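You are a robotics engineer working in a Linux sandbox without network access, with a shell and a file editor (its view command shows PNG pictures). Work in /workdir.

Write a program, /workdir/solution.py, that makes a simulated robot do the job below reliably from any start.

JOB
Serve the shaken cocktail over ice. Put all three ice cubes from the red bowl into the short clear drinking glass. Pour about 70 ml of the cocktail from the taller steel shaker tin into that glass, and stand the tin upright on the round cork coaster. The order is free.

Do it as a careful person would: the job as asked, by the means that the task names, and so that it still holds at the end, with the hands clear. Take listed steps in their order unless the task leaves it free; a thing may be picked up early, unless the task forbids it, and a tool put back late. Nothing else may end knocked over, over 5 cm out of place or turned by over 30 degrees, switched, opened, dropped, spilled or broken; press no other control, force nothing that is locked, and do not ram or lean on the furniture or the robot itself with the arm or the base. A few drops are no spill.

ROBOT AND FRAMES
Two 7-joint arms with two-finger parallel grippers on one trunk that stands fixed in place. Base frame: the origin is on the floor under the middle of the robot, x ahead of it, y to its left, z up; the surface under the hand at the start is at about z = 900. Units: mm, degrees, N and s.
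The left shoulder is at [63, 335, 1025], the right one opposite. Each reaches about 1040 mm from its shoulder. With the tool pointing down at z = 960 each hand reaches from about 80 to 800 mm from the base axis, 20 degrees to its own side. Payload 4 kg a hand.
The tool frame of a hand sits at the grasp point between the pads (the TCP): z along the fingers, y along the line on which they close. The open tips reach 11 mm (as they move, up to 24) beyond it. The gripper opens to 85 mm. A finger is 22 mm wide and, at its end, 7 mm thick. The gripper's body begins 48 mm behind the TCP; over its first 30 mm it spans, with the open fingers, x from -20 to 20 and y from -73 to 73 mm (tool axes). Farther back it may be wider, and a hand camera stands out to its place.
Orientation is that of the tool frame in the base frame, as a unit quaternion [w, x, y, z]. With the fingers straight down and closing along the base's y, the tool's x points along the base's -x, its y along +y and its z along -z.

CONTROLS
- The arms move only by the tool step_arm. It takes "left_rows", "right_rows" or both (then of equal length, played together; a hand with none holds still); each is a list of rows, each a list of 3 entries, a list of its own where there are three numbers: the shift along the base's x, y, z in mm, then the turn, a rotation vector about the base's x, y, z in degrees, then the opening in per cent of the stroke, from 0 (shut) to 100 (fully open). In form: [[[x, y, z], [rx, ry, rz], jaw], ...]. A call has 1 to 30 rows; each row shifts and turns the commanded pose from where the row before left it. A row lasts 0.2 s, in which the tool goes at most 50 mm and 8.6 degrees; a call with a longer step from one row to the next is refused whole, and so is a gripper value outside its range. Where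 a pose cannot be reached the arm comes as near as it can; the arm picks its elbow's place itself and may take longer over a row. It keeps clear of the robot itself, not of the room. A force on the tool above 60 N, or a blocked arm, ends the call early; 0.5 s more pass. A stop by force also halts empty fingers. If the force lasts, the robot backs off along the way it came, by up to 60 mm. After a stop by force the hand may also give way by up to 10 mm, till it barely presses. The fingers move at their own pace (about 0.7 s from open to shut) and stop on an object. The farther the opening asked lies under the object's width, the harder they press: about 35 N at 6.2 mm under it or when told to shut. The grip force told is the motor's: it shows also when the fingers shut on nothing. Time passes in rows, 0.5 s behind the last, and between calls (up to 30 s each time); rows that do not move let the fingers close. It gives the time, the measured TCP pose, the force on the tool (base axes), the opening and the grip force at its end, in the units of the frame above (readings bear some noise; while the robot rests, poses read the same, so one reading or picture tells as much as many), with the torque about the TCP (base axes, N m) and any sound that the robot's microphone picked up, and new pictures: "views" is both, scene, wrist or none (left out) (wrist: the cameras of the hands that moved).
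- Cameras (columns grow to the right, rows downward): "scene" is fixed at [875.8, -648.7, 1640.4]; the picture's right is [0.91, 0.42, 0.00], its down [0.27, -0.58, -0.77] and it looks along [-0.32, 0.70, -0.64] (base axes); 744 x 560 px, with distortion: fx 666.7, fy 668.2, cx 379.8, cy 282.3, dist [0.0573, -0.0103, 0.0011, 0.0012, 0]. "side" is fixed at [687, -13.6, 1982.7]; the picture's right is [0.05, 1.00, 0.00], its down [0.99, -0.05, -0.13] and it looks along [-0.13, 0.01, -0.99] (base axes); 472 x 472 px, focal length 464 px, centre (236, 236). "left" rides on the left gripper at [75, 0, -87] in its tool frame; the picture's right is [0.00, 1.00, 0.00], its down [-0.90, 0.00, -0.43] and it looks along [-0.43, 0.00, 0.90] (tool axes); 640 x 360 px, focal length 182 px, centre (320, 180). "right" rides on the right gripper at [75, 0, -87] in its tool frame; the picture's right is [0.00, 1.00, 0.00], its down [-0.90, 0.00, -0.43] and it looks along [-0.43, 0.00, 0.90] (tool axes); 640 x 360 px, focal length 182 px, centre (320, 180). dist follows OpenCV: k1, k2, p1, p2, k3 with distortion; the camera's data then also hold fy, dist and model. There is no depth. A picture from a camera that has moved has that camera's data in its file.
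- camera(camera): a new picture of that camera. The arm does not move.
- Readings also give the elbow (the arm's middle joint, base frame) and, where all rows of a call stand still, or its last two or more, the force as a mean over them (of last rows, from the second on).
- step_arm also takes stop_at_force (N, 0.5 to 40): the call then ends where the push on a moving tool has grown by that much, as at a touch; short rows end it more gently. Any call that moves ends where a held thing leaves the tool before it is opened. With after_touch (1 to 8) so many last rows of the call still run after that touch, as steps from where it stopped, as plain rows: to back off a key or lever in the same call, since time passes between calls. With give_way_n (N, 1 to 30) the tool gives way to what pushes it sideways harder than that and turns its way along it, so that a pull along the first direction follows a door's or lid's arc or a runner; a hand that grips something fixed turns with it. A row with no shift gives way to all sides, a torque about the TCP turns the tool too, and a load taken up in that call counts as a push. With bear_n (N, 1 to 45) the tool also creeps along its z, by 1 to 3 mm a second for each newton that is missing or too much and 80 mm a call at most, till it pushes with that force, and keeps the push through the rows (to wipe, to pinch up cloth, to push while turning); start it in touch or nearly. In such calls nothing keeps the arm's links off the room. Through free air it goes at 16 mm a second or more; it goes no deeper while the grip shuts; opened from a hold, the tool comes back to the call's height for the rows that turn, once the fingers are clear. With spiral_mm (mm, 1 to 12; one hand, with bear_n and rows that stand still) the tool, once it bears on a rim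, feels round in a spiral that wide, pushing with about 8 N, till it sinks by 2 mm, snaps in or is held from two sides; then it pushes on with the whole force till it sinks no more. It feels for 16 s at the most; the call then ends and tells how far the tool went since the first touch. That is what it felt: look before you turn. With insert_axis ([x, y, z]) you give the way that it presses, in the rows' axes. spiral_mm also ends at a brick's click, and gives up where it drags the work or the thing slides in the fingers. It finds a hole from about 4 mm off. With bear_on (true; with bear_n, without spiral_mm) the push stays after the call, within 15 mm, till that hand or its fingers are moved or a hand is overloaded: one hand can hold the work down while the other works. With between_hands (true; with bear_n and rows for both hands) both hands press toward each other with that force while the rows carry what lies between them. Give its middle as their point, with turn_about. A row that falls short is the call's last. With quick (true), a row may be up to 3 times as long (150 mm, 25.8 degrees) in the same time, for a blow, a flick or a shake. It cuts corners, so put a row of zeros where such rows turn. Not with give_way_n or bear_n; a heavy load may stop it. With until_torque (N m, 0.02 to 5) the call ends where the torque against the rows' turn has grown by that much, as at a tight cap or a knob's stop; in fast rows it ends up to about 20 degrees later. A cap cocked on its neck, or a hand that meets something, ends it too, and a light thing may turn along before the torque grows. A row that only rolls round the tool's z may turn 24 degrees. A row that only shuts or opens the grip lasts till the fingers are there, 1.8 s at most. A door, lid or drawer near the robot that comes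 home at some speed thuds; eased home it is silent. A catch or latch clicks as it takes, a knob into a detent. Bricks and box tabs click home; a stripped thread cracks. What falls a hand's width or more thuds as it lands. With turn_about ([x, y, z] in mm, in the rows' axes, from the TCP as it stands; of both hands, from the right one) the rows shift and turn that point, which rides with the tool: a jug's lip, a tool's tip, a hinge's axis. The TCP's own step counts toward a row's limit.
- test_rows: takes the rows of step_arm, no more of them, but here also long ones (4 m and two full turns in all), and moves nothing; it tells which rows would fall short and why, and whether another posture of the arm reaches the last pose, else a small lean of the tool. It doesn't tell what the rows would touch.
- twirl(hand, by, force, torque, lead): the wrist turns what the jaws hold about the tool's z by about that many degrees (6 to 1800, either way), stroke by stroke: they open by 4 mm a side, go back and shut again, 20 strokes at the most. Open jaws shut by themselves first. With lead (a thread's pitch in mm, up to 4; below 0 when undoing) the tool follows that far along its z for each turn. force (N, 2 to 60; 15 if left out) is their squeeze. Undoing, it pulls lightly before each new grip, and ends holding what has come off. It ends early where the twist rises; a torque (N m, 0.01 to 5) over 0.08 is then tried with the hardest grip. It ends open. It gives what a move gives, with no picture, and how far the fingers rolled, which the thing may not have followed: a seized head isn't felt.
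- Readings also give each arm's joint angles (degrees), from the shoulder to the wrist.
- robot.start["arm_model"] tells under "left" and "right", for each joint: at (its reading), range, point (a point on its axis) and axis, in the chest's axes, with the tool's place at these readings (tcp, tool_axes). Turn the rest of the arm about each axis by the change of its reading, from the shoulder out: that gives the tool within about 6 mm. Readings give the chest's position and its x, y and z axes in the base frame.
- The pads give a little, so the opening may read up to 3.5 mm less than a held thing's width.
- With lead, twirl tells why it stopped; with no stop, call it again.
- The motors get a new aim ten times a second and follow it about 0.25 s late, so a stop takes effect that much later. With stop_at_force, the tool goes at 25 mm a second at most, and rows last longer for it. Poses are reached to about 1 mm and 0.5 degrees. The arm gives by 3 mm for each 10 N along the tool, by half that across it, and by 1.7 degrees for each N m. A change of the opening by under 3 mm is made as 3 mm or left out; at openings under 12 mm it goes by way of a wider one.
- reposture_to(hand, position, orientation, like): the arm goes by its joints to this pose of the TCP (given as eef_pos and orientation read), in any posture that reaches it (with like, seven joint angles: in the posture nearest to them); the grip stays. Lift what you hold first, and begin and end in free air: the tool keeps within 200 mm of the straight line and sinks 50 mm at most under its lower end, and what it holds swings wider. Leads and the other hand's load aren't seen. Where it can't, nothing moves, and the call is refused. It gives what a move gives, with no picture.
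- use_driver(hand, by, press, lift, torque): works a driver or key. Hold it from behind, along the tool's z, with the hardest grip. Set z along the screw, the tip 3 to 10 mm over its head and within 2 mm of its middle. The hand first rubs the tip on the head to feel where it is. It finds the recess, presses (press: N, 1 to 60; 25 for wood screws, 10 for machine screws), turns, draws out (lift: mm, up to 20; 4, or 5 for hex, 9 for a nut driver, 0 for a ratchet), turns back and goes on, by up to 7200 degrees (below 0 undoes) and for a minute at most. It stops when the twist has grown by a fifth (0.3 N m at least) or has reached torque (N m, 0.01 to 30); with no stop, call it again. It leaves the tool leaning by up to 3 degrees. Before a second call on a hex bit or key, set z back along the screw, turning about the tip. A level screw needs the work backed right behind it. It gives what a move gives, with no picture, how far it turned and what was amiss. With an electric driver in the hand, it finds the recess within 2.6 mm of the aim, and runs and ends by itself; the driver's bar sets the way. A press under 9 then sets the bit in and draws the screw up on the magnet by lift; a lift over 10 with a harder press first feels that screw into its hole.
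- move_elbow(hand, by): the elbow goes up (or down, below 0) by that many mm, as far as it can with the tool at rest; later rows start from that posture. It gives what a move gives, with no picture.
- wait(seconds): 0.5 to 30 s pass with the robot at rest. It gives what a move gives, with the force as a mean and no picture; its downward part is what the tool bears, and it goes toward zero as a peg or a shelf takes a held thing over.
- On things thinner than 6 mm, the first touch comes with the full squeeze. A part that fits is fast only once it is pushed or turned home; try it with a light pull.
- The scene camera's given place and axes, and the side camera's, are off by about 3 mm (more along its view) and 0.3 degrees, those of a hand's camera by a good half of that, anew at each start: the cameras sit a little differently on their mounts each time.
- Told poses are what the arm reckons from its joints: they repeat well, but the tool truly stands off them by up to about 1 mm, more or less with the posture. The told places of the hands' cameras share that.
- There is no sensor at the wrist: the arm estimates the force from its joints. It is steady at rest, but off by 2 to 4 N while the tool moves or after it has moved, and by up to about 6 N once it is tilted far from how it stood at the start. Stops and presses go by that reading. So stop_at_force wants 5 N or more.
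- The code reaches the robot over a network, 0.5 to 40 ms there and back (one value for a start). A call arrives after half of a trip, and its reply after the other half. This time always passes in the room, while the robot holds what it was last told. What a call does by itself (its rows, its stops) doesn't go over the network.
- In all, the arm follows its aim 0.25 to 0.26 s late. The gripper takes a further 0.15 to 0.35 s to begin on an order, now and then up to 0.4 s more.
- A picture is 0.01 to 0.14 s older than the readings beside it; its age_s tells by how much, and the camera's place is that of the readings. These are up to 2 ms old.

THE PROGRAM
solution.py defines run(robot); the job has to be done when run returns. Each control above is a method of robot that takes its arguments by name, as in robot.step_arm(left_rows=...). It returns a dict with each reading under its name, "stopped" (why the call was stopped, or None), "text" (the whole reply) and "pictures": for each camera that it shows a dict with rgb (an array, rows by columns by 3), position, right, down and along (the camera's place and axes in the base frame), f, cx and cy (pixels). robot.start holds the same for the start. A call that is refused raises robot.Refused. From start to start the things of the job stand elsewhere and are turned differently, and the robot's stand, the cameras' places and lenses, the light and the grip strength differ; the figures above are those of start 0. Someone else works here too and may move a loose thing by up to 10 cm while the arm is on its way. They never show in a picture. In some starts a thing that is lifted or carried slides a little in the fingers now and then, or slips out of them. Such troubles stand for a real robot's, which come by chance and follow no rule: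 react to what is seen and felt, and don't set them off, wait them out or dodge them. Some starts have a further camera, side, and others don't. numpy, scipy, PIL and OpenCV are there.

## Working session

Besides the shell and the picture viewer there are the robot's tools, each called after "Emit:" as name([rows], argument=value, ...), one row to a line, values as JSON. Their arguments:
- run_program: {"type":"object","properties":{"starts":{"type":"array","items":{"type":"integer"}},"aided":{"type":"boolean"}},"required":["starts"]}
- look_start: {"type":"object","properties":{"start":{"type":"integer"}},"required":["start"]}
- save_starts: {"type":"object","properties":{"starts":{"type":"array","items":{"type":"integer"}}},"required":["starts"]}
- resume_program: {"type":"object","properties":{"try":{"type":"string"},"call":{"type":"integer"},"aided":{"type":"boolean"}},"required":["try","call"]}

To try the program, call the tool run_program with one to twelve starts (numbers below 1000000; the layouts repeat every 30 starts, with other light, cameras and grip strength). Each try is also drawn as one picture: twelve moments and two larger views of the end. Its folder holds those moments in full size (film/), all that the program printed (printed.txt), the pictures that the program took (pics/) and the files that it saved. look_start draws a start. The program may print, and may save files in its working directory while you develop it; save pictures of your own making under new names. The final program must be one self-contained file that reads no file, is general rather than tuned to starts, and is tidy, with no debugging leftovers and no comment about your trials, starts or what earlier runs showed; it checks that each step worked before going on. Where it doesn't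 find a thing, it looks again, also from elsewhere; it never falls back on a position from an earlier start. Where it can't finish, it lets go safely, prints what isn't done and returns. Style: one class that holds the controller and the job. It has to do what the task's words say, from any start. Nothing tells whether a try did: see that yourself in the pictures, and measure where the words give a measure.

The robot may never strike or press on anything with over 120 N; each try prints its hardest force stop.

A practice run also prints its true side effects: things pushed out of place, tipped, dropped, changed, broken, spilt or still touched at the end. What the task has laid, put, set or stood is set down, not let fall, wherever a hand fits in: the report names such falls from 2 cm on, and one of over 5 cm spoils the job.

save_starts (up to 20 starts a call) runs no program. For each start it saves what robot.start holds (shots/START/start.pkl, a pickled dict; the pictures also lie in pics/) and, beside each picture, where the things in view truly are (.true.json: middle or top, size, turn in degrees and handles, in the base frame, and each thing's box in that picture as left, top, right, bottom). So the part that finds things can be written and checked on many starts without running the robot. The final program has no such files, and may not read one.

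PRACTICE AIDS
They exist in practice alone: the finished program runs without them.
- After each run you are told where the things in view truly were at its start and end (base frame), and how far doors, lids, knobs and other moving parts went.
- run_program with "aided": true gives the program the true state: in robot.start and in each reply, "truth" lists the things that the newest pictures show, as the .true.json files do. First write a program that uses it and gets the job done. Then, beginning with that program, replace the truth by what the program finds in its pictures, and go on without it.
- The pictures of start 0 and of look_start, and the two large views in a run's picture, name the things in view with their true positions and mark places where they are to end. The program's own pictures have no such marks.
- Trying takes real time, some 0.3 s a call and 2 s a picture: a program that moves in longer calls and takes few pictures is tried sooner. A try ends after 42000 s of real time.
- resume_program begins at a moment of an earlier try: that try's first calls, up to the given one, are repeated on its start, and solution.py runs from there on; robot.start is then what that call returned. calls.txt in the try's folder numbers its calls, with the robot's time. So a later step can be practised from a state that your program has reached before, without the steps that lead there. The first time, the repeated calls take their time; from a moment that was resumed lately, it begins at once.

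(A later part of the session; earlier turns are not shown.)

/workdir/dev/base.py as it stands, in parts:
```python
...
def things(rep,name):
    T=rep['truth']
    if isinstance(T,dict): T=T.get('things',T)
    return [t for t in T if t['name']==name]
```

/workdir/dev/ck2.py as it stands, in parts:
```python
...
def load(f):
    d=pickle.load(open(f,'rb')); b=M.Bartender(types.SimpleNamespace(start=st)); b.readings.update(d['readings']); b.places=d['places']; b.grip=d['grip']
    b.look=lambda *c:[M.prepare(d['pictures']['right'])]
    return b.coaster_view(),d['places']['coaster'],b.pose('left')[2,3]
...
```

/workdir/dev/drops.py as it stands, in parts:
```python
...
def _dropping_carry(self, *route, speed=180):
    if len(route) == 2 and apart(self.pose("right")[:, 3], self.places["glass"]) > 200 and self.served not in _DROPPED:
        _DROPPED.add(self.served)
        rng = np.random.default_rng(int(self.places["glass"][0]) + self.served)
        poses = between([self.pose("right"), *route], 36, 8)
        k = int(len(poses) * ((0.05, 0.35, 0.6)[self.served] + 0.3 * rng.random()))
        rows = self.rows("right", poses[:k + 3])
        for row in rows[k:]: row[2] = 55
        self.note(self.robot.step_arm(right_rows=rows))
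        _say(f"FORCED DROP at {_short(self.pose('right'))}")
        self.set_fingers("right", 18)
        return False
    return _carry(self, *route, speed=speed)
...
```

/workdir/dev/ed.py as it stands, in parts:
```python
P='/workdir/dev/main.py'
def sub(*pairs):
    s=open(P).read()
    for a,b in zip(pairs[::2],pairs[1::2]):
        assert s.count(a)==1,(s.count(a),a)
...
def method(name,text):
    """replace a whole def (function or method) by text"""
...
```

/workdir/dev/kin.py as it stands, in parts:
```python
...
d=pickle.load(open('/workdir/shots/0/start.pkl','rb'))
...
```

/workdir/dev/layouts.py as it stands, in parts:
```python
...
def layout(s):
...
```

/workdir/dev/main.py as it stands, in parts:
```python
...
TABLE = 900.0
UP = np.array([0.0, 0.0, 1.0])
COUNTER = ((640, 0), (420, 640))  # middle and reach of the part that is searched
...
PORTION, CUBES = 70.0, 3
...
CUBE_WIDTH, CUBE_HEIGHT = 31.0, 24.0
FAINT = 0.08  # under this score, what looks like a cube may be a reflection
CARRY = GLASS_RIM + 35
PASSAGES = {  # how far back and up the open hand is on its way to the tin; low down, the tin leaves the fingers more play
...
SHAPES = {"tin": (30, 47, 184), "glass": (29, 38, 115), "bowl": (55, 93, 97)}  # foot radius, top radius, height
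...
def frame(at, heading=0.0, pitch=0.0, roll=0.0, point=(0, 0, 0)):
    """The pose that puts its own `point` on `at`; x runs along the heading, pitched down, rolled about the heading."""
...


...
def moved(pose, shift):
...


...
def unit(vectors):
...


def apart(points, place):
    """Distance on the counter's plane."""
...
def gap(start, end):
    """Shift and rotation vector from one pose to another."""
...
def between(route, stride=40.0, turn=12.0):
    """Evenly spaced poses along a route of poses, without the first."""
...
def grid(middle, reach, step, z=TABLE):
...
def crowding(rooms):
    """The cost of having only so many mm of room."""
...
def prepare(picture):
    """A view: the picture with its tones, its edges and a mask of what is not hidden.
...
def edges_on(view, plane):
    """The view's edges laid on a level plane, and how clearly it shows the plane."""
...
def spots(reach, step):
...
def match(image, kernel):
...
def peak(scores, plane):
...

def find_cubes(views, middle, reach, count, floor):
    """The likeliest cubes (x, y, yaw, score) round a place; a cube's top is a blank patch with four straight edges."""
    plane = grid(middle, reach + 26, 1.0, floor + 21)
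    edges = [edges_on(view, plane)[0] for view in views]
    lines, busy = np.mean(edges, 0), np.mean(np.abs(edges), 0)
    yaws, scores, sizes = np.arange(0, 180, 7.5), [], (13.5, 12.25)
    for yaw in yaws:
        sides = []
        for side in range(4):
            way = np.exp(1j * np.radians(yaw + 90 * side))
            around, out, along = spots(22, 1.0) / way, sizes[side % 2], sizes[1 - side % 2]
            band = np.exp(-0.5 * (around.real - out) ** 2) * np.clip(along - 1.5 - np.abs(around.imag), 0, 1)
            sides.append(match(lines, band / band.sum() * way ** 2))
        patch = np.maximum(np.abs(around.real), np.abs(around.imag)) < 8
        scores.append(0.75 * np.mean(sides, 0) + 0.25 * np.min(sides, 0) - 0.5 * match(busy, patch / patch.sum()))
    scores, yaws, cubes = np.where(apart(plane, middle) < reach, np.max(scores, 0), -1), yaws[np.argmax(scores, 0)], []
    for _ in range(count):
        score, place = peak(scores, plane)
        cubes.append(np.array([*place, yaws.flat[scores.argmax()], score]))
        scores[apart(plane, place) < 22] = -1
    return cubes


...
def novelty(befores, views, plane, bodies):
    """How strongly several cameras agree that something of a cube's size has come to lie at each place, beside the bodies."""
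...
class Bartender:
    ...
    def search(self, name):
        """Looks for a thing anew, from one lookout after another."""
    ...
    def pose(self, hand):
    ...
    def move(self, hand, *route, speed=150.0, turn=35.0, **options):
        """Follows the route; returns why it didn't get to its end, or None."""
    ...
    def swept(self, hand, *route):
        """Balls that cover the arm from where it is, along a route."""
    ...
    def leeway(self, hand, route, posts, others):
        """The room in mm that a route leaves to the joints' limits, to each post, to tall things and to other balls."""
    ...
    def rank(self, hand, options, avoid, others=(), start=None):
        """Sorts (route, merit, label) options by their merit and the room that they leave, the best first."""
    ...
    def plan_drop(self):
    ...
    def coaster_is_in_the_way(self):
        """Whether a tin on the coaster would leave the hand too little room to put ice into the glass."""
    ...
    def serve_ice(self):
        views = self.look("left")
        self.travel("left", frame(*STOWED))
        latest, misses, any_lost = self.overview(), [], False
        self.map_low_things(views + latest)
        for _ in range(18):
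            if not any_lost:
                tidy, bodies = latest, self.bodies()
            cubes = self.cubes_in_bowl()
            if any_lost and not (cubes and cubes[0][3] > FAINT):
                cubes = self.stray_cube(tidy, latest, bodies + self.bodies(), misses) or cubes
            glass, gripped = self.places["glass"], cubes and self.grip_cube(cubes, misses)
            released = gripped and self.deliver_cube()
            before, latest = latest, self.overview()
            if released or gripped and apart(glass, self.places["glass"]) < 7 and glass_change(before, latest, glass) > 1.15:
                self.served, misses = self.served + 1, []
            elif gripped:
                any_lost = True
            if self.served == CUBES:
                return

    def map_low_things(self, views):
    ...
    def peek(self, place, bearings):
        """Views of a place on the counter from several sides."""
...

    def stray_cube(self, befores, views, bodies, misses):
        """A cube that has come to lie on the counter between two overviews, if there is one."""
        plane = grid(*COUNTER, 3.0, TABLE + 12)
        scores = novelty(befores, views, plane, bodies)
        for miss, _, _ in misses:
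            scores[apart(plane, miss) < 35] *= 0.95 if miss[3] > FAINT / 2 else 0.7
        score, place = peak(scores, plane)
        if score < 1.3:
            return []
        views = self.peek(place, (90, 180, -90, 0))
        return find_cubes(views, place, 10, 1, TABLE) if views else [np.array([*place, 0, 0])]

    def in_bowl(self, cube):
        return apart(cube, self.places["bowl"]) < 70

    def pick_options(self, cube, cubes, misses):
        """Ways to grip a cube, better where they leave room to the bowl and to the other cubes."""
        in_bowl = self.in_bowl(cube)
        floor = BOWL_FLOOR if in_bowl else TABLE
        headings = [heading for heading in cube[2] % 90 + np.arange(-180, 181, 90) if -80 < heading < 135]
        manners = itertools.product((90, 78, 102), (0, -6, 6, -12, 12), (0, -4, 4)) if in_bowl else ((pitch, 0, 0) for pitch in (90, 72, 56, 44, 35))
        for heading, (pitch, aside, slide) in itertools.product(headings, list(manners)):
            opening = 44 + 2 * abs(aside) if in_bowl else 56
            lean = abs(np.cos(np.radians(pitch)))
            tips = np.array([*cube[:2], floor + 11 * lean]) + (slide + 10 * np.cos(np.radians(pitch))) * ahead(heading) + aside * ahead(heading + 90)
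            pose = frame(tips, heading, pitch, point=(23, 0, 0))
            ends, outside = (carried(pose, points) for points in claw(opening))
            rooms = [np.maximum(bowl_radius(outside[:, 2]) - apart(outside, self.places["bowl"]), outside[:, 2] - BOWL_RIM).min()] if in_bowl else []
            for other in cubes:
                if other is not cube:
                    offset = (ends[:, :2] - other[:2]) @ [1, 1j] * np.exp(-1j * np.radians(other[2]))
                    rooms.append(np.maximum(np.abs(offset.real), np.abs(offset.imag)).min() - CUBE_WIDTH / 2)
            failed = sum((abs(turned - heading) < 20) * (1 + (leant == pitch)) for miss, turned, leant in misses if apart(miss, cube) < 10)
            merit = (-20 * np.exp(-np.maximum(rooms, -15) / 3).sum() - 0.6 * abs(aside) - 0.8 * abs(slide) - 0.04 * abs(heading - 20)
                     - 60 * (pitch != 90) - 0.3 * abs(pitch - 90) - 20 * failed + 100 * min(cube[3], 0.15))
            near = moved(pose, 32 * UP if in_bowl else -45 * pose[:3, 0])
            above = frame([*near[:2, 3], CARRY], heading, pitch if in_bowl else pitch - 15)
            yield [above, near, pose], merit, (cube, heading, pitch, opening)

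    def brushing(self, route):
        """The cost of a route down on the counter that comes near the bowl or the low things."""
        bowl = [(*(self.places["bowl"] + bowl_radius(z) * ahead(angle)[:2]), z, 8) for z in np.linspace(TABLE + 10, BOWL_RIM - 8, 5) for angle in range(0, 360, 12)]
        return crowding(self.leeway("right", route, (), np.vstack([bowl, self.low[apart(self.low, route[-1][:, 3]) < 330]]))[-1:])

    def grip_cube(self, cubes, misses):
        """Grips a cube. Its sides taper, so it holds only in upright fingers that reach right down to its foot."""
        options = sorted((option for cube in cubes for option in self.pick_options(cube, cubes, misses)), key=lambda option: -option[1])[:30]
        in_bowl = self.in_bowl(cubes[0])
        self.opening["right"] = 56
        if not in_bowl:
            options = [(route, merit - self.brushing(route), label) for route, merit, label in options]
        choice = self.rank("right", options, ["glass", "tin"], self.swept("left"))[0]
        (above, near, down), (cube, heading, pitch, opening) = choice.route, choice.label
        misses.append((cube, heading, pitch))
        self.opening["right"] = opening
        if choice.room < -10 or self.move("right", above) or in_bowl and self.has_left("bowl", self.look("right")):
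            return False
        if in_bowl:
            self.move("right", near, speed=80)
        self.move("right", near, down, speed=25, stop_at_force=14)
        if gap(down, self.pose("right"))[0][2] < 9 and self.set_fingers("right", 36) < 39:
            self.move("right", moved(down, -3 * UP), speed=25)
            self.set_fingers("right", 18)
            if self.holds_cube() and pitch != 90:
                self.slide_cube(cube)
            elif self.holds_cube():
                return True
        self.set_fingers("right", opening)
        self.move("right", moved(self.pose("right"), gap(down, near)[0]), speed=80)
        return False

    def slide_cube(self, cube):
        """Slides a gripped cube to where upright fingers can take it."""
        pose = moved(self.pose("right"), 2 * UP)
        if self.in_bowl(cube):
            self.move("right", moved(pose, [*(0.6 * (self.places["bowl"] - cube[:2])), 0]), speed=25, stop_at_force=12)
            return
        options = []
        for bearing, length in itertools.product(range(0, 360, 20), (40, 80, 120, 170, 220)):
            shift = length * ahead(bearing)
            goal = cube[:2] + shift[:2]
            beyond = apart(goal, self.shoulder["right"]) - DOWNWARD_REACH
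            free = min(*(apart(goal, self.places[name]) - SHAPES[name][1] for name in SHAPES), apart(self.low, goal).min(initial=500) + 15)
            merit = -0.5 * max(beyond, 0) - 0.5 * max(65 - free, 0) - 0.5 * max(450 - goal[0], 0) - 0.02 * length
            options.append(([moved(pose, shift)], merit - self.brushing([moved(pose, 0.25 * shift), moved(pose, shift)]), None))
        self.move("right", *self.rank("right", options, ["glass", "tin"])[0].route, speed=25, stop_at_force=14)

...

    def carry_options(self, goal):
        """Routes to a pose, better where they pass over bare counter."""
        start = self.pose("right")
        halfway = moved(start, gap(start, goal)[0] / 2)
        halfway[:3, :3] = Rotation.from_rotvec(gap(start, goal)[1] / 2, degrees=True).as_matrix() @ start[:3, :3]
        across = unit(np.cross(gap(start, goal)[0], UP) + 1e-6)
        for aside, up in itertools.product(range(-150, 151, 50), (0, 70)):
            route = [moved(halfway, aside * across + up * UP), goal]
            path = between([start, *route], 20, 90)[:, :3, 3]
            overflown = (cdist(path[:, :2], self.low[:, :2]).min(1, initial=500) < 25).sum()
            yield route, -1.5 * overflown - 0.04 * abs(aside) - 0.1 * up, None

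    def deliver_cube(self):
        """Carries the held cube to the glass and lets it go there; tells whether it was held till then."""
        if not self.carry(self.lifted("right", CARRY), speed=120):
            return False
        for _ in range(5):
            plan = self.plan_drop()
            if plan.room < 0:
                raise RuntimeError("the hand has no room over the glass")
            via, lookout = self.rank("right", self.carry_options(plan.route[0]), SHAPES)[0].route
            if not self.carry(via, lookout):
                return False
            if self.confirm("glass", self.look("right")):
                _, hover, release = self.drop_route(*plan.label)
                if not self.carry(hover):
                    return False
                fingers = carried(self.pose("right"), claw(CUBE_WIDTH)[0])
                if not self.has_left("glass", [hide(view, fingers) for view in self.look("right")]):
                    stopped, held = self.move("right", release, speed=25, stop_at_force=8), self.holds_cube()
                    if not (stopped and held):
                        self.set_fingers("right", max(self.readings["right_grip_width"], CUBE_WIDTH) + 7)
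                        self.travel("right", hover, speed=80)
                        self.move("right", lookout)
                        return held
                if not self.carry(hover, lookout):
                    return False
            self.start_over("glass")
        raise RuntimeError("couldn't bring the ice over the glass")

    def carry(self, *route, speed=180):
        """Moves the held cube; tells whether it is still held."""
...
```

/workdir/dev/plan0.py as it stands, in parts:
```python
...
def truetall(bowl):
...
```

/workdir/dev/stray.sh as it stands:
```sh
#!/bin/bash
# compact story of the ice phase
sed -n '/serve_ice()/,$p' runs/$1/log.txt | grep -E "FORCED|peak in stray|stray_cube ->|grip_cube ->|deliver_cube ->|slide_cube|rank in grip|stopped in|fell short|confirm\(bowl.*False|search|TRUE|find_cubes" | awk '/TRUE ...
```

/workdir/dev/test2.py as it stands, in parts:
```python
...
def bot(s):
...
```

```bash
cd /workdir; dev/stray.sh 032_start74 170 | head -60; echo =====; dev/stray.sh 032_start10 170 | head -64
```

```text
TRUE {(529, -200, 916): (90, 0), (558, -197, 916): (90, 0), (498, -200, 917): (90, 0)}
 160.7 find_cubes -> [[497, -200, 90, 0.28],[524, -200, 0, 0.25],[556, -197, 0, 0.22]]
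 160.7 rank in grip_cube Choice(5.7,room 130,[[556, -197, 0, 0.22],0.00,90,44])
 171.5 grip_cube -> True
 175.8 FORCED DROP at <591,-52,1062.4 h15 p72.2 r2.4>
 178.1 deliver_cube -> False
TRUE {}
 193.7 find_cubes -> [[496, -200, 90, 0.28],[523, -201, 0, 0.27],[526, -159, 0, 0.05]]
 193.7 rank in grip_cube Choice(1.3,room 151,[[523, -201, 0, 0.27],0.00,90,44])
 203.9 grip_cube -> True
 217.4 deliver_cube -> True
 233.5 find_cubes -> [[495, -200, 90, 0.3],[491, -175, 0, 0.07]]
 233.5 rank in grip_cube Choice(8.2,room 159,[[495, -200, 90, 0.3],0.00,90,44])
 244.1 grip_cube -> True
 248.4 FORCED DROP at <515,23,1067.6 h20 p63.6 r2.5>
 250.3 deliver_cube -> False
 265.6 find_cubes -> [[527, -161, 90, 0.04],[482, -196, 0, 0.04]]
 265.6 peak in stray_cube [5.98,[493, 51]]
 274.9 find_cubes -> [[491, 43, 90, 0.13]]
 274.9 stray_cube -> [[491, 43, 90, 0.13]]
 274.9 rank in grip_cube Choice(4.5,room 101,[[491, 43, 90, 0.13],0.00,90,56])
 286.3 grip_cube -> True
 298.6 deliver_cube -> True
 314.2 find_cubes -> [[525, -161, 7.5, 0.04]]
 314.2 peak in stray_cube [2.66,[580, -90]]
 323.6 find_cubes -> [[576, -98, 127.5, 0.03]]
 323.6 stray_cube -> [[576, -98, 127.5, 0.03]]
 323.6 rank in grip_cube Choice(-80.4,room 94,[[576, -98, 127.5, 0.03],37.50,90,56])
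 330.5 move(right,<576,-98,968 h38 p90 r0>,<576,-98,923 h38 p90 r0>,speed=25,stop_at_force=14) -> STOP <576,-98,960.4 h37 p90.3 r0.2> F[-0.2, 0.5, 3.8] w56.4 
 332.8 grip_cube -> False
 348.9 confirm(bowl,[view,view,view]) -> False bowl: '[506, -215]', 'coaster': '[750.5, 293]'}
 357.6 find_cubes -> [[505, -177, 0, 0.05]]
 357.6 peak in stray_cube [3.10,[685, 120]]
 364 find_cubes -> [[678, 113, 45, 0.03]]
 364 stray_cube -> [[678, 113, 45, 0.03]]
 364 rank in grip_cube Choice(-122.4,room 5,[[678, 113, 45, 0.03],45.00,56,56])
 380.2 grip_cube -> False
 398.3 find_cubes -> [[507, -177, 90, 0.04]]
 398.3 peak in stray_cube [3.12,[388, -231]]
 406.1 find_cubes -> [[397, -227, 135, -0.02]]
 406.1 stray_cube -> [[397, -227, 135, -0.02]]
 406.1 rank in grip_cube Choice(-74.4,room 178,[[397, -227, 135, -0.02],45.00,90,56])
 413.8 move(right,<397,-227,968 h45 p90 r0>,<397,-227,923 h45 p90 r0>,speed=25,stop_at_force=14) -> STOP <397,-226,947.5 h45 p89.2 r0.1> F[-0.5, 0.7, -0.3] w56.4 
 416.1 grip_cube -> False
 431 confirm(bowl,[view,view,view]) -> False bowl: '[550, -217]', 'coaster': '[750.5, 293]'}
 440.1 find_cubes -> [[549, -178, 0, 0.05]]
 440.1 peak in stray_cube [3.32,[406, -234]]
 448.2 find_cubes -> [[397, -232, 45, -0.05]]
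 448.2 stray_cube -> [[397, -232, 45, -0.05]]
 448.2 rank in grip_cube Choice(-29.4,room 177,[[397, -232, 45, -0.05],-45.00,90,56])
 463.6 grip_cube -> False
 480.5 find_cubes -> [[551, -178, 0, 0.04]]
 480.5 peak in stray_cube [3.18,[634, -231]]
 491.7 find_cubes -> [[636, -239, 157.5, -0.02]]
 491.7 stray_cube -> [[636, -239, 157.5, -0.02]]
 491.7 rank in grip_cube Choice(-151.1,room 113,[[636, -239, 157.5, -0.02],-22.50,56,56])
 500.2 move(right,<606,-227,962.5 h-22 p56 r0>,<629,-236,925.2 h-22 p56 r0>,speed=25,stop_at_force=14) -> STOP <623,-233,943.7 h-23 p55.9 r0.5> F[-0.7, 0.9, -1.7] w53.7 
 502.5 grip_cube -> False
 518.4 confirm(bowl,[view,view,view]) -> False bowl: '[550, -216]', 'coaster': '[750.5, 293]'}
 518.4 search(bowl)
=====
TRUE {(579, -250, 916): (90, 0), (608, -247, 916): (90, 0), (548, -250, 917): (90, 0)}
 159.2 find_cubes -> [[547, -249, 90, 0.3],[578, -249, 90, 0.29],[607, -246, 0, 0.23]]
 159.2 rank in grip_cube Choice(4.7,room 149,[[547, -249, 90, 0.3],0.00,90,44])
 169.5 grip_cube -> True
 172.9 FORCED DROP at <634,-144,1061.4 h15 p70.2 r2.9>
 174.4 deliver_cube -> False
TRUE {(571, -274, 916): (155, 0), (602, -261, 916): (119, 0), (545, -254, 918): (97, 94)}
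 189.8 find_cubes -> [[570, -274, 150, 0.25],[601, -261, 120, 0.2],[544, -254, 97.5, 0.2]]
 189.8 rank in grip_cube Choice(-39.6,room 113,[[601, -261, 120, 0.2],30.00,90,68])
 200.5 grip_cube -> True
 212.6 deliver_cube -> True
TRUE {(570, -275, 916): (157, 0), (547, -249, 918): (87, 94)}
 228.6 find_cubes -> [[569, -275, 157.5, 0.21],[546, -249, 97.5, 0.19]]
 228.6 rank in grip_cube Choice(-9.9,room 130,[[569, -275, 157.5, 0.21],-22.50,90,68])
 240.5 grip_cube -> True
 245.2 FORCED DROP at <726,-143,1067.9 h14 p61.6 r4>
 247.7 deliver_cube -> False
TRUE {(784, -205, 913): (154, 95), (544, -252, 918): (84, 94)}
 264 find_cubes -> [[543, -252, 90, 0.21],[571, -251, 0, 0.08]]
 264 rank in grip_cube Choice(1.8,room 149,[[543, -252, 90, 0.21],0.00,90,56])
 274.7 grip_cube -> True
 275.7 move(right,<548,-257,1050 h-0 p89.8 r0>,speed=120,turn=40) -> STOP <547,-258,979.4 h-0 p90.3 r-0.2> F[-0.3, -2.3, 0.1] w15.2 
 275.7 deliver_cube -> False
TRUE {(784, -205, 913): (154, 95), (575, -260, 917): (94, 0)}
 291.7 find_cubes -> [[574, -260, 90, 0.22],[600, -244, 7.5, 0.03]]
 291.7 rank in grip_cube Choice(8.9,room 129,[[574, -260, 90, 0.22],0.00,90,44])
 301.8 grip_cube -> True
 314.2 deliver_cube -> True
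TRUE {(784, -205, 913): (154, 95), (800, 3, 939): (140, 100)}
 330.3 find_cubes -> [[583, -298, 7.5, 0.04]]
 330.3 peak in stray_cube [5.86,[781, -201]]
 341.1 find_cubes -> [[783, -207, 150, 0.02]]
 341.1 stray_cube -> [[783, -207, 150, 0.02]]
 341.1 rank in grip_cube Choice(-69.7,room 46,[[783, -207, 150, 0.02],-30.00,72,56])
 353.4 slide_cube([783, -207, 150, 0.02])
 353.4 rank in slide_cube Choice(-23.3,room 72,None)
 363.9 slide_cube -> None
 367.1 grip_cube -> False
TRUE {(747, -424, 913): (150, 95), (800, 3, 939): (140, 100)}
 384 find_cubes -> [[556, -250, 60, 0.03]]
 384 peak in stray_cube [4.95,[781, -9]]
 390.6 find_cubes -> [[772, -12, 120, -0.05]]
 390.6 stray_cube -> [[772, -12, 120, -0.05]]
 390.6 rank in grip_cube Choice(-191.5,room 5,[[772, -12, 120, -0.05],30.00,56,56])
 407.4 move(right,<744,-27,965.2 h30 p56.1 r0.2>,speed=80) -> it fell short at <744,-28,956.4 h30 p55.4 r0.1> F[-1.3, 0, -0.5] w55.9 
 407.4 grip_cube -> False
TRUE {(747, -424, 913): (150, 95)}
 424.5 find_cubes -> [[558, -249, 150, 0.03]]
 424.5 peak in stray_cube [4.86,[751, -423]]
 434.1 find_cubes -> [[747, -424, 142.5, -0.01]]
 434.1 stray_cube -> [[747, -424, 142.5, -0.01]]
 434.1 rank in grip_cube Choice(-20.5,room 9,[[747, -424, 142.5, -0.01],-37.50,90,56])
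 447.3 grip_cube -> True
 452.3 FORCED DROP at <719,-43,1079.9 h30 p50 r0.2>
 454 deliver_cube -> False
TRUE {(709, -69, 932): (-177, 78)}
 472.7 find_cubes -> [[581, -298, 7.5, 0.03]]
 472.7 peak in stray_cube [3.20,[709, -24]]
 480.9 find_cubes -> [[710, -32, 90, -0.09]]
 480.9 stray_cube -> [[710, -32, 90, -0.09]]
 480.9 rank in grip_cube Choice(-172.2,room 53,[[710, -32, 90, -0.09],0.00,56,56])
 487.3 move(right,<678,-32,962.5 h-0 p56 r0>,<703,-32,925.2 h-0 p56 r0>,speed=25,stop_at_force=14) -> STOP <680,-31,987 h0 p52.4 r-0> F[-2.6, -0.9, -0.8] w56.4 
 489.7 grip_cube -> False
TRUE {(709, -73, 931): (-178, 94)}
```

```bash
cd /workdir; for r in runs/02[0-9]* runs/03[02]*; do [ -f $r/log.txt ] && echo "$(basename $r): $(grep tin_slip $r/log.txt | sed 's/.*-> //; s/ h-\?0//; s/ r-\?0.0//' | head -7 | tr '\n' ' ')"; done; ls runs | tr '\n' ' '
```

```text
020_start11: 
021_start27: 
022_start20: 
023_start27: 
024_start27: 
025_start1: <3,0,-2.2 p-0.5> <0,0,-0.2 p0.0> <0,0,0.8 p0.0> <-3,0,3.8 p1.5> <0,0,0.2 p0.0> 
025_start16: <-1,0,3.8 p-1.0> <-2,0,-13.0 p0.5> <-7,0,2.5 p4.0> <4,0,1.8 p-0.5> <0,0,0.0 p0.0> 
025_start38: <1,0,-0.2 p-0.5> <0,0,-0.2 p0.0> <0,0,0.0 p0.0> <1,0,0.3 p-0.5> <0,0,-0.2 p0.0> <0,0,-0.2 p0.0> <-2,0,0.0 p0.5> 
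025_start7: <2,0,0.0 p-0.5> <-2,0,0.0 p0.5> <0,0,0.5 p0.0> <0,0,-0.5 p0.0> <1,0,0.3 p-0.5> 
026_start38: 
027_start7: 
028_start10: <0,0,0.5 p0.0> <-22,0,-11.7 p10.0> <-1,0,0.0 p0.5> <4,0,3.0 p-0.5> <-0,0,0.0 p0.0> 
028_start16: <-2,0,4.0 p-1.0> <-0,0,0.2 p0.0> <-1,0,0.0 p0.5> <1,0,0.3 p-0.5> <0,0,-0.2 p0.0> 
028_start3: <2,0,-1.2 p-0.5> <0,0,0.2 p0.0> <0,0,0.2 p0.0> <1,0,0.0 p-0.5> <-1,0,0.0 p0.5> 
028_start38: <2,0,-0.2 p-0.5> <0,0,0.0 p0.0> <-1,0,0.0 p0.5> <1,0,0.3 p-0.5> <-1,0,-0.2 p0.5> 
030_start60: <0,0,1.5 p-0.5> <0,0,-0.2 p0.0> <-0,0,-0.5 p0.0> <0,0,1.2 p0.0> <0,0,-0.5 p0.0> 
030_start64: <3,0,-1.7 p-0.5> <-1,0,0.3 p0.5> <2,0,0.5 p-0.5> <0,0,-0.2 p0.0> <0,0,0.2 p0.0> 
030_start66: <1,0,-0.5 p-0.5> <0,0,-0.2 p0.0> <0,0,0.2 p0.0> <-2,0,0.5 p0.5> <1,0,-0.2 p-0.5> 
030_start69: <1,0,1.0 p-1.0> <0,0,-0.2 p0.0> <0,0,0.0 p0.0> <-0,0,0.2 p0.0> <0,0,0.2 p0.0> 
030_start73: 
030_start74: <3,0,-1.0 p-0.5> <0,0,-0.2 p0.0> <-1,0,0.3 p0.5> <1,0,0.5 p-0.5> <0,0,-0.2 p0.0> <0,0,-0.2 p0.0> <0,0,0.5 p0.0> 
032_start10: <0,0,1.8 p0.0> <0,0,0.0 p0.0> <0,0,-0.5 p0.0> <0,0,0.2 p0.0> <-0,0,0.2 p0.0> 
032_start16: <-3,0,3.5 p-0.5> <2,0,0.3 p-0.5> <0,0,0.0 p0.5> <-0,0,0.5 p0.0> <-0,0,-0.2 p0.0> 
032_start38: <4,0,-0.5 p-1.0> <-1,0,0.0 p0.5> <0,0,-0.2 p0.0> <1,0,0.3 p-0.5> <0,0,0.0 p0.0> 
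032_start73: <4,0,-2.0 p-1.0> <-1,0,0.3 p0.5> <0,0,-0.2 p0.0> <-1,0,0.8 p0.0> <0,0,0.2 p0.0> 
032_start74: <3,0,-1.0 p-0.5> <-0,0,0.0 p0.0> <2,0,2.3 p0.5> <0,0,2.0 p0.5> <0,0,0.2 p0.0> <0,0,0.0 p0.0> <0,0,-0.2 p0.0> 
003_start3 004_start3 005_start3 006_start3 007_start17 008_start17 009_start17 010_start27 011_start1 011_start11 011_start12 011_start20 011_start24 011_start7 012_start38 012_start5 013_start5 014_start5 015_start24 016_start24 017_start2 018_start2 019_start11 019_start18 019_start20 019_start27 020_start11 021_start27 022_start20 023_start27 024_start27 025_start1 025_start16 025_start38 025_start7 026_start38 027_start7 028_start10 028_start16 028_start3 028_start38 030_start60 030_start64 030_start66 030_start69 030_start73 030_start74 031_start35 031_start73 032_start10 032_start16 032_start38 032_start73 032_start74 
```

```bash
cd /workdir; cat > dev/strayset.py <<'E'
import sys,pickle,cv2,numpy as np,glob,re,ast
sys.path.insert(0,'dev')
import main as M
def cases(pats):
    for pat in pats:
      for run in sorted(glob.glob(f'runs/{pat}')):
        true={};looks=None
        for l in open(run+'/log.txt'):
            if 'TRUE' in l: true=ast.literal_eval(l.split('TRUE ')[1])
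            m=re.search(r'peak in stray_cube \[(.*?),(\[.*?\])',l)
            if m: nov,place,looks=float(m.group(1)),np.array(eval(m.group(2))),[]
            m=re.search(r'look #(\d+)',l)
            if m and looks is not None: looks.append(int(m.group(1)))
            if 'stray_cube ->' in l and looks:
                fs=[glob.glob(f'{run}/{n:03d}_*.pkl') for n in looks]
                if all(fs):
                    near=[(k,v) for k,v in true.items() if np.hypot(*(np.array(k[:2])-place))<30]
                    yield run[5:],nov,place,near,[f[0] for f in fs]
                looks=None
if __name__=='__main__':
    from mont import mont
    ims=[];labs=[]
    for run,nov,place,near,fs in cases(sys.argv[1:]):
        vs=[M.prepare(pickle.load(open(f,'rb'))['pictures']['right']) for f in fs]
        c=M.find_cubes(vs,place,12,1,900)[0]
        print(run,nov,place,near,len(fs),np.round(c,2))
E
python dev/strayset.py '028*' '032*' | head -70; ls runs/028_start3 | head
```

```text
028_start10 5.17 [ 814. -162.] [((809.0, -166.0, 912.0), (-172.0, 0))] 2 [ 8.09e+02 -1.65e+02  7.50e+00  2.30e-01]
028_start10 4.99 [ 775. -381.] [((773.0, -381.0, 912.0), (-172.0, 0))] 3 [ 7.74e+02 -3.82e+02  7.50e+00  2.60e-01]
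028_start10 5.42 [ 694. -528.] [((694.0, -528.0, 912.0), (-173.0, 0))] 3 [ 6.95e+02 -5.29e+02  7.50e+00  2.00e-01]
028_start16 6.97 [604. -45.] [((602.0, -43.0, 912.0), (-175.0, 0))] 4 [ 6.0e+02 -4.4e+01  7.5e+00  9.0e-02]
028_start16 5.91 [604. 198.] [] 2 [6.01e+02 1.92e+02 7.50e+00 1.50e-01]
028_start16 4.8 [604. 198.] [] 2 [6.01e+02 1.92e+02 0.00e+00 1.50e-01]
028_start16 4.09 [604. 198.] [] 2 [6.00e+02 1.92e+02 7.50e+00 1.20e-01]
028_start16 3.99 [625. 201.] [] 2 [6.26e+02 2.12e+02 1.50e+02 4.00e-02]
028_start16 3.55 [601. 198.] [] 2 [6.01e+02 1.93e+02 0.00e+00 1.30e-01]
028_start16 3.87 [625. 183.] [] 2 [ 6.230e+02  1.720e+02  1.125e+02 -5.000e-02]
028_start16 2.98 [625. 183.] [] 2 [ 6.240e+02  1.720e+02  1.125e+02 -4.000e-02]
028_start16 3.14 [601. 198.] [] 2 [6.01e+02 1.93e+02 0.00e+00 1.30e-01]
028_start16 2.61 [625. 201.] [] 2 [6.26e+02 2.12e+02 1.50e+02 5.00e-02]
028_start16 2.44 [598. 195.] [] 2 [6.01e+02 1.93e+02 0.00e+00 1.10e-01]
028_start16 2.34 [625. 201.] [] 2 [6.27e+02 2.12e+02 5.25e+01 3.00e-02]
028_start3 4.45 [442.  12.] [((440.0, 12.0, 912.0), (36.0, 0))] 4 [4.38e+02 1.10e+01 3.75e+01 1.40e-01]
028_start3 5.78 [544.  66.] [] 3 [5.38e+02 6.00e+01 1.50e+02 1.90e-01]
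028_start3 5.01 [544.  63.] [] 4 [5.39e+02 6.00e+01 1.50e+02 2.00e-01]
028_start3 4.36 [544.  63.] [] 4 [5.39e+02 5.90e+01 1.50e+02 1.70e-01]
028_start3 3.84 [565.  66.] [] 3 [5.620e+02 7.500e+01 1.425e+02 7.000e-02]
028_start3 3.41 [538.  66.] [] 4 [5.37e+02 6.00e+01 1.50e+02 1.70e-01]
028_start3 4.79 [538.  21.] [((530.0, 22.0, 913.0), (-30.0, 180))] 4 [5.29e+02 2.10e+01 1.50e+02 2.00e-01]
028_start3 7.44 [541. -12.] [] 4 [ 5.38e+02 -1.90e+01  1.50e+02  2.00e-01]
028_start38 5.61 [ 637. -147.] [((635.0, -147.0, 914.0), (-106.0, 94))] 4 [ 6.35e+02 -1.46e+02  7.50e+01  6.00e-02]
028_start38 5.65 [ 637. -147.] [((635.0, -147.0, 914.0), (-106.0, 94))] 4 [ 6.35e+02 -1.46e+02  7.50e+01  8.00e-02]
028_start38 3.66 [ 637. -147.] [((635.0, -147.0, 914.0), (-106.0, 94))] 4 [ 6.34e+02 -1.45e+02  7.50e+01  7.00e-02]
028_start38 4.04 [ 640. -147.] [((635.0, -147.0, 914.0), (-106.0, 94))] 4 [ 6.35e+02 -1.46e+02  7.50e+01  9.00e-02]
028_start38 3.32 [ 613. -159.] [((635.0, -147.0, 914.0), (-106.0, 94))] 4 [ 6.06e+02 -1.63e+02  1.05e+02 -3.00e-02]
028_start38 2.98 [ 481. -108.] [] 4 [ 4.85e+02 -1.02e+02  6.75e+01 -7.00e-02]
028_start38 3.57 [ 553. -177.] [] 4 [ 5.61e+02 -1.69e+02  1.05e+02 -9.00e-02]
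028_start38 3.29 [ 544. -174.] [] 4 [ 5.52e+02 -1.66e+02  1.50e+01 -1.20e-01]
028_start38 2.92 [ 514. -240.] [] 4 [ 5.08e+02 -2.42e+02  5.25e+01 -9.00e-02]
028_start38 2.98 [ 637. -147.] [((635.0, -147.0, 914.0), (-106.0, 94))] 4 [ 6.35e+02 -1.45e+02  7.50e+01  7.00e-02]
028_start38 2.87 [ 529. -162.] [] 4 [ 5.31e+02 -1.51e+02  0.00e+00 -8.00e-02]
028_start38 2.8 [ 514. -237.] [] 4 [ 5.10e+02 -2.38e+02  1.50e+02 -8.00e-02]
028_start38 2.93 [ 640. -147.] [((635.0, -147.0, 914.0), (-106.0, 94))] 4 [ 6.35e+02 -1.47e+02  8.25e+01  6.00e-02]
028_start38 3.04 [ 553. -177.] [] 4 [ 5.64e+02 -1.73e+02  7.50e+00 -8.00e-02]
028_start38 2.46 [ 613. -159.] [((635.0, -147.0, 914.0), (-106.0, 94))] 4 [ 6.04e+02 -1.62e+02  1.05e+02 -2.00e-02]
032_start10 5.86 [ 781. -201.] [((784.0, -205.0, 913.0), (154.0, 95))] 3 [ 7.83e+02 -2.07e+02  1.50e+02  2.00e-02]
032_start10 4.95 [781.  -9.] [((800.0, 3.0, 939.0), (140.0, 100))] 2 [ 7.7e+02 -1.3e+01  1.2e+02 -4.0e-02]
032_start10 4.86 [ 751. -423.] [((747.0, -424.0, 913.0), (150.0, 95))] 3 [ 7.470e+02 -4.240e+02  1.425e+02 -1.000e-02]
032_start10 3.2 [709. -24.] [] 3 [ 7.1e+02 -3.2e+01  9.0e+01 -9.0e-02]
032_start10 3.87 [727. -66.] [((709.0, -73.0, 931.0), (-178.0, 94))] 3 [ 7.33e+02 -7.60e+01  4.50e+01 -1.40e-01]
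032_start10 3.86 [ 442. -333.] [] 4 [ 4.530e+02 -3.290e+02  1.425e+02 -7.000e-02]
032_start10 5.98 [ 469. -270.] [] 4 [ 4.78e+02 -2.69e+02  9.00e+01 -3.00e-02]
032_start10 5.16 [ 490. -234.] [] 4 [ 4.91e+02 -2.23e+02  6.00e+01 -6.00e-02]
032_start10 4.46 [ 451. -294.] [] 4 [ 4.40e+02 -2.90e+02  3.75e+01 -7.00e-02]
032_start10 4.04 [ 709. -207.] [] 3 [ 7.05e+02 -2.18e+02  4.50e+01 -5.00e-02]
032_start10 4.5 [ 670. -207.] [] 4 [ 6.79e+02 -2.00e+02  1.50e+01 -7.00e-02]
032_start10 3.69 [ 463. -264.] [] 4 [ 4.58e+02 -2.70e+02  0.00e+00 -6.00e-02]
032_start10 3.76 [ 487. -339.] [] 4 [ 4.89e+02 -3.50e+02  4.50e+01 -2.00e-02]
032_start16 5.14 [ 628. -108.] [] 4 [ 6.19e+02 -1.07e+02  1.50e+01  1.90e-01]
032_start16 6.75 [ 547. -225.] [] 4 [ 5.40e+02 -2.16e+02  9.75e+01 -7.00e-02]
032_start16 4.94 [610.  72.] [] 3 [6.01e+02 7.00e+01 5.25e+01 1.60e-01]
032_start38 6.26 [631.  63.] [((632.0, 55.0, 914.0), (-78.0, 95))] 3 [ 6.26e+02  5.70e+01  9.75e+01 -4.00e-02]
032_start38 6.96 [589.  42.] [((588.0, 41.0, 914.0), (-83.0, 95))] 4 [5.86e+02 4.40e+01 9.75e+01 5.00e-02]
032_start38 6.46 [553.  87.] [((546.0, 91.0, 913.0), (161.0, 180))] 4 [5.470e+02 9.200e+01 1.575e+02 2.100e-01]
032_start38 4.95 [625. 102.] [] 3 [ 6.18e+02  9.30e+01  1.35e+02 -1.00e-02]
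032_start38 3.27 [709.  66.] [((700.0, 70.0, 914.0), (149.0, 95))] 2 [7.03e+02 7.10e+01 1.50e+02 7.00e-02]
032_start38 6.96 [607. -75.] [((606.0, -78.0, 912.0), (141.0, 0))] 4 [ 6.070e+02 -7.600e+01  1.425e+02  1.500e-01]
032_start38 5.52 [595. 120.] [((606.0, 107.0, 915.0), (-101.0, 95))] 3 [ 5.98e+02  1.31e+02  1.50e+01 -2.00e-02]
032_start38 4.53 [484.  84.] [((484.0, 84.0, 915.0), (-67.0, 95))] 4 [4.84e+02 8.50e+01 2.25e+01 7.00e-02]
032_start73 6.13 [634. -66.] [((630.0, -65.0, 912.0), (41.0, 0))] 4 [ 6.30e+02 -6.50e+01  3.75e+01  1.80e-01]
032_start74 5.98 [493.  51.] [] 4 [4.91e+02 4.30e+01 9.00e+01 1.30e-01]
032_start74 2.66 [580. -90.] [] 4 [ 5.760e+02 -9.800e+01  1.275e+02  3.000e-02]
032_start74 3.1 [685. 120.] [] 2 [6.84e+02 1.09e+02 1.50e+02 5.00e-02]
032_start74 3.12 [ 388. -231.] [] 4 [ 3.98e+02 -2.25e+02  1.20e+02 -2.00e-02]
032_start74 3.32 [ 406. -234.] [] 4 [ 3.96e+02 -2.28e+02  6.75e+01 -5.00e-02]
032_start74 3.18 [ 634. -231.] [] 4 [ 6.360e+02 -2.390e+02  1.575e+02 -2.000e-02]
032_start74 7.32 [394.  27.] [] 4 [ 3.97e+02  3.30e+01  6.75e+01 -9.00e-02]
001__truth_look.pkl
002__truth_look.pkl
003__truth_look.pkl
004__truth_look.pkl
005__truth_look.pkl
006__truth_look.pkl
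007__truth_look.pkl
008__truth_look.pkl
009__truth_look.pkl
010__truth_look.pkl
```

```bash
cd /workdir; cat > dev/side0.py <<'E'
from strayset import *
import itertools
from main import *
def fc(views, middle, reach, height, sizes, blank=8, wb=0.5):
    plane = grid(middle, reach + 26, 1.0, 900+height)
    edges = [edges_on(view, plane)[0] for view in views]
    lines, busy = np.mean(edges, 0), np.mean(np.abs(edges), 0)
    yaws, scores = np.arange(0, 180, 7.5), []
    for yaw in yaws:
        sides = []
        for side in range(4):
            way = np.exp(1j * np.radians(yaw + 90 * side))
            around, out, along = spots(22, 1.0) / way, sizes[side % 2], sizes[1 - side % 2]
            band = np.exp(-0.5 * (around.real - out) ** 2) * np.clip(along - 1.5 - np.abs(around.imag), 0, 1)
            sides.append(match(lines, band / band.sum() * way ** 2))
        patch = np.maximum(np.abs(around.real), np.abs(around.imag)) < blank
        scores.append(0.75 * np.mean(sides, 0) + 0.25 * np.min(sides, 0) - wb * match(busy, patch / patch.sum()))
    scores, yaws = np.where(apart(plane, middle) < reach, np.max(scores, 0), -1), yaws[np.argmax(scores, 0)]
    s,p=peak(scores,plane); return s,p,yaws.flat[scores.argmax()]
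T=[];F=[];seen=set()
for run,nov,place,near,fs in cases(['028*','032*']):
    key=(run,tuple(np.round(place/15)))
    if key in seen: continue
    seen.add(key)
    vs=[M.prepare(pickle.load(open(f,'rb'))['pictures']['right']) for f in fs]
    if near and near[0][1][1] in (94,95) and near[0][0][2]<920 and np.hypot(*(np.array(near[0][0][:2])-place))<20: T.append((vs,place,near[0]))
    elif not near and M.find_cubes(vs,place,12,1,900)[0][3]<0 : F.append((vs,place))
print(len(T),len(F))
res=[]
for h,a,b in itertools.product((23,25,27,29),(12,13.5,15),(9.5,10.5,11.5)):
    r=[fc(vs,p,14,h,(a,b),6) for vs,p,n in T]
    res.append((np.mean([x[0] for x in r]),h,a,b,np.round([x[0] for x in r],2).tolist(),[int(np.hypot(*(x[1]-n[0][:2]))) for x,(_,_,n) in zip(r,T)],[int((x[2]-n[1][0]+45)%90-45) for x,(_,_,n) in zip(r,T)]))
res.sort(reverse=True)
for r in res[:6]: print(r)
_,h,a,b=res[0][:4]
print(np.round([fc(vs,p,14,h,(a,b),6)[0] for vs,p in F],2))
E
cd dev; sed -i "s#glob.glob(f'runs/{pat}')#glob.glob(f'/workdir/runs/{pat}')#; s#run\[5:\]#run[14:]#; s#sys.path.insert(0,'dev')#sys.path.insert(0,'/workdir/dev')#" strayset.py; time python side0.py
```

```text
9 26
(np.float32(0.1020447), 27, 13.5, 9.5, [0.11999999731779099, 0.10999999940395355, 0.12999999523162842, 0.15000000596046448, 0.03999999910593033, 0.11999999731779099, 0.10000000149011612, 0.07000000029802322, 0.07999999821186066], [0, 1, 1, 0, 4, 2, 3, 3, 1], [1, 1, -4, 0, 3, 0, -6, -4, 0])
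(np.float32(0.10025404), 25, 13.5, 9.5, [0.11999999731779099, 0.11999999731779099, 0.11999999731779099, 0.12999999523162842, 0.03999999910593033, 0.14000000059604645, 0.10000000149011612, 0.05000000074505806, 0.09000000357627869], [1, 2, 0, 0, 3, 2, 4, 3, 1], [1, 1, -4, 0, 3, 0, -6, -4, 0])
(np.float32(0.09976236), 25, 13.5, 10.5, [0.12999999523162842, 0.11999999731779099, 0.12999999523162842, 0.14000000059604645, 0.029999999329447746, 0.11999999731779099, 0.09000000357627869, 0.05999999865889549, 0.09000000357627869], [1, 1, 1, 0, 3, 2, 4, 3, 1], [1, 1, -4, 0, 3, 0, -6, -11, 0])
(np.float32(0.09955505), 27, 13.5, 10.5, [0.11999999731779099, 0.10000000149011612, 0.14000000059604645, 0.1599999964237213, 0.03999999910593033, 0.10000000149011612, 0.09000000357627869, 0.07999999821186066, 0.07000000029802322], [0, 1, 1, 0, 3, 2, 3, 3, 1], [1, 1, -4, 0, 3, 0, -6, -4, 0])
(np.float32(0.08918777), 27, 12, 9.5, [0.11999999731779099, 0.11999999731779099, 0.07999999821186066, 0.05000000074505806, 0.019999999552965164, 0.10999999940395355, 0.10999999940395355, 0.07999999821186066, 0.10999999940395355], [1, 1, 1, 1, 3, 3, 3, 3, 1], [1, 1, -4, 0, 3, 0, -6, -4, 0])
(np.float32(0.08884947), 29, 13.5, 9.5, [0.10000000149011612, 0.07999999821186066, 0.12999999523162842, 0.1599999964237213, 0.03999999910593033, 0.07000000029802322, 0.10999999940395355, 0.07000000029802322, 0.05000000074505806], [1, 1, 2, 1, 4, 2, 2, 3, 1], [1, 1, -4, 0, -4, 0, -6, -4, 0])
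[-0.01 -0.03 -0.08 -0.05 -0.04 -0.07 -0.02 -0.06 -0.02 -0.04 -0.05 -0.02
 -0.05 -0.02 -0.03  0.04 -0.   -0.05 -0.01 -0.04 -0.   -0.14 -0.05 -0.02
 -0.   -0.07]
real	1m19.675s
user	1m18.733s
sys	0m0.946s
```

```bash
cd /workdir; python - <<'E'
import sys; sys.path.insert(0,'dev')
from ed import *
sub('''FAINT = 0.08  # under this score, what looks like a cube may be a reflection
''','''UPRIGHT, LYING = (21, 13.5, 12.25), (26.5, 13.5, 10.0)  # a cube's top: its height, half its length and half its width
FAINT = 0.08  # under this score, what looks like a cube in the bowl may be a reflection
''',
'''def find_cubes(views, middle, reach, count, floor):''','''def find_cubes(views, middle, reach, count, floor, top=UPRIGHT):''',
'''    plane = grid(middle, reach + 26, 1.0, floor + 21)
''','''    height, *sizes = top
    plane = grid(middle, reach + 26, 1.0, floor + height)
''',
'''    yaws, scores, sizes = np.arange(0, 180, 7.5), [], (13.5, 12.25)
''','''    yaws, scores = np.arange(0, 180, 7.5), []
''',
'''np.abs(around.imag)) < 8
''','''np.abs(around.imag)) < sizes[1] - 4.25
''',
'''            if self.served == CUBES:
                return
''','''            if self.served == CUBES or len(misses) > 11:
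                return
''',
'for _ in range(18):','for _ in range(20):',
'''        headings = [heading for heading in cube[2] % 90 + np.arange(-180, 181, 90) if -80 < heading < 135]
''','''        headings = [heading for heading in cube[2] % 90 + np.arange(-180, 181, 90 if in_bowl else 18) if -80 < heading < 135]
''',
'''                     - 60 * (pitch != 90) - 0.3 * abs(pitch - 90) - 20 * failed + 100 * min(cube[3], 0.15))
''','''                     - 60 * (pitch != 90) - 0.3 * abs(pitch - 90) - 0.7 * askew - 20 * failed + 100 * min(cube[3], 0.15))
''',
'''            failed = sum(''','''            askew = abs((heading - cube[2] + 45) % 90 - 45)
            failed = sum(''',
'''            via, lookout = self.rank("right", self.carry_options(plan.route[0]), SHAPES)[0].route
            if not self.carry(via, lookout):
''','''            lookout = plan.route[0]
            if not self.carry(*self.rank("right", self.carry_options(lookout), SHAPES)[0].route):
''',
)
method('stray_cube','''
    def stray_cube(self, befores, views, bodies, misses):
        """A cube that has come to lie on the counter between two overviews, if there is one."""
        plane = grid(*COUNTER, 3.0, TABLE + 12)
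        scores = novelty(befores, views, plane, bodies)
        for miss, _, _ in misses:
            scores[apart(plane, miss) < 35] *= 0.95
        for _ in range(4):
            score, place = peak(scores, plane)
            if score < 1.3:
                break
            views = self.peek(place, (90, 180, -90, 0))
            fits = [find_cubes(views, place, 16, 1, TABLE, top)[0] for top in (UPRIGHT, LYING) if views]
            if fits and max(fit[3] for fit in fits) > 0.035:
                return [max(fits, key=lambda fit: fit[3])]
            scores[apart(plane, place) < 35] = 0
        return []
''')
method('brushing','''
    def brushing(self, route):
        """The cost of a route down on the counter that comes near the low things."""
        near = self.low[apart(self.low, route[-1][:, 3]) < 330]
        return crowding(self.leeway("right", route, (), near)[-1:]) if len(near) else 0.0
''')
sub('''        options = sorted((option for cube in cubes for option in self.pick_options(cube, cubes, misses)), key=lambda option: -option[1])[:30]
        in_bowl = self.in_bowl(cubes[0])
        self.opening["right"] = 56
        if not in_bowl:
            options = [(route, merit - self.brushing(route), label) for route, merit, label in options]
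        choice = self.rank("right", options, ["glass", "tin"], self.swept("left"))[0]
''','''        options = sorted((option for cube in cubes for option in self.pick_options(cube, cubes, misses)), key=lambda option: -option[1])
        in_bowl, self.opening["right"] = self.in_bowl(cubes[0]), 56
        if in_bowl:
            ranked = self.rank("right", options[:30], ["glass", "tin"], self.swept("left"))
        else:
            ranked = self.rank("right", [(route, merit - self.brushing(route), label) for route, merit, label in options], SHAPES, self.swept("left"))
        choice = max(ranked, key=lambda choice: (choice.room > -3, choice.score))
''',
'''        if choice.room < -10 or self.move("right", above)''','''        if choice.room <= -3 or self.move("right", above)''',
'''self.rank("right", options, ["glass", "tin"])[0].route, speed=25, stop_at_force=14)''','''self.rank("right", options, SHAPES)[0].route, speed=25, stop_at_force=14)''')
method('carry_options','''
    def carry_options(self, goal):
        """Routes to a pose, better where they pass over bare counter."""
        start = self.pose("right")
        shift = gap(start, goal)[0]
        quarters, across = between([start, goal], np.linalg.norm(shift) / 4 + 1, 180)[:-1:2], unit(np.cross(shift, UP) + 1e-6)
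        for *asides, up in itertools.product(range(-150, 151, 50), range(-150, 151, 50), (0, 70)):
            route = [*(moved(pose, aside * across + up * UP) for pose, aside in zip(quarters, asides)), goal]
            path = between([start, *route], 20, 90)[:, :3, 3]
            overflown = (cdist(path[:, :2], self.low[:, :2]).min(1, initial=500) < 25).sum()
            yield route, -1.5 * overflown - 0.4 * len(path) - 0.1 * up, None
''')
E
sed -i 's/if len(route) == 2 and apart/if len(route) == 3 and apart/' dev/drops.py
cat > dev/t8.py <<'E'
# offline: how far the carried cube passes over the juicer
from test2 import *
from plan0 import truetall
import time
for s in range(30):
    b=bot(s); L=layout(s); b.places={k:L[k].astype(float) for k in('tin','glass','coaster','bowl')}; b.tall=truetall(L['bowl']); b.spare_place=b.places['tin']
    def at(h,P):
        x,y,z,w=M.Rotation.from_matrix(P[:3,:3]@M.TOOL_AXES).as_quat(); b.readings[h+'_orientation']=[w,x,y,z]; b.readings[h+'_eef_pos']=P[:3,3]
    way=b.coaster_is_in_the_way(); b.places['tin']=b.spare_place if way else b.places['coaster']; d=b.plan_drop()
    J=L['bowl']+[75,186]; S=L['bowl']+[-121,131]; pts=b.counter[::3,::3].reshape(-1,3); pts=pts[(M.apart(pts,J)<78)|(M.apart(pts,S)<45)]
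    b.low=np.c_[pts,np.full(len(pts),10)]; at('right',M.frame([*L['bowl'],M.CARRY],0,90)); b.opening['right']=18
    t=time.process_time(); c=b.rank('right',b.carry_options(d.route[0]),M.SHAPES)[0]; t=time.process_time()-t
    path=M.between([b.pose('right'),*c.route],5,90)[:,:3,3]; direct=M.between([b.pose('right'),c.route[-1]],5,90)[:,:3,3]
    print(s,f"room {c.room:.0f} len {len(path)*5} over {5*(M.apart(path,J)<75).sum()} direct {5*(M.apart(direct,J)<75).sum()} t{t:.1f}",end='; ')
E
cd dev; python t8.py
```

```text
0 room 36 len 485 over 0 direct 150 t0.1; 1 room 36 len 360 over 0 direct 0 t0.2; 2 room 36 len 485 over 0 direct 150 t0.2; 3 room 36 len 350 over 0 direct 0 t0.1; 4 room 36 len 365 over 0 direct 0 t0.1; 5 room 35 len 465 over 0 direct 150 t0.1; 6 room 37 len 340 over 0 direct 0 t0.1; 7 room 36 len 460 over 0 direct 0 t0.1; 8 room 36 len 400 over 0 direct 0 t0.1; 9 room 36 len 385 over 0 direct 120 t0.1; 10 room 37 len 335 over 30 direct 115 t0.1; 11 room 36 len 375 over 0 direct 45 t0.2; 12 room 26 len 495 over 0 direct 150 t0.2; 13 room 36 len 400 over 0 direct 0 t0.1; 14 room 36 len 450 over 0 direct 150 t0.1; 15 room 37 len 340 over 0 direct 0 t0.1; 16 room 36 len 400 over 0 direct 0 t0.2; 17 room 36 len 450 over 0 direct 150 t0.1; 18 room 35 len 520 over 0 direct 145 t0.1; 19 room 37 len 360 over 30 direct 135 t0.1; 20 room 36 len 485 over 0 direct 150 t0.1; 21 room 36 len 355 over 0 direct 0 t0.1; 22 room 36 len 345 over 0 direct 105 t0.1; 23 room 36 len 335 over 0 direct 0 t0.1; 24 room 37 len 230 over 0 direct 0 t0.1; 25 room 36 len 350 over 0 direct 90 t0.1; 26 room 37 len 320 over 0 direct 0 t0.1; 27 room 36 len 395 over 0 direct 60 t0.1; 28 room 37 len 320 over 0 direct 75 t0.1; 29 room 37 len 290 over 0 direct 0 t0.1; 
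```

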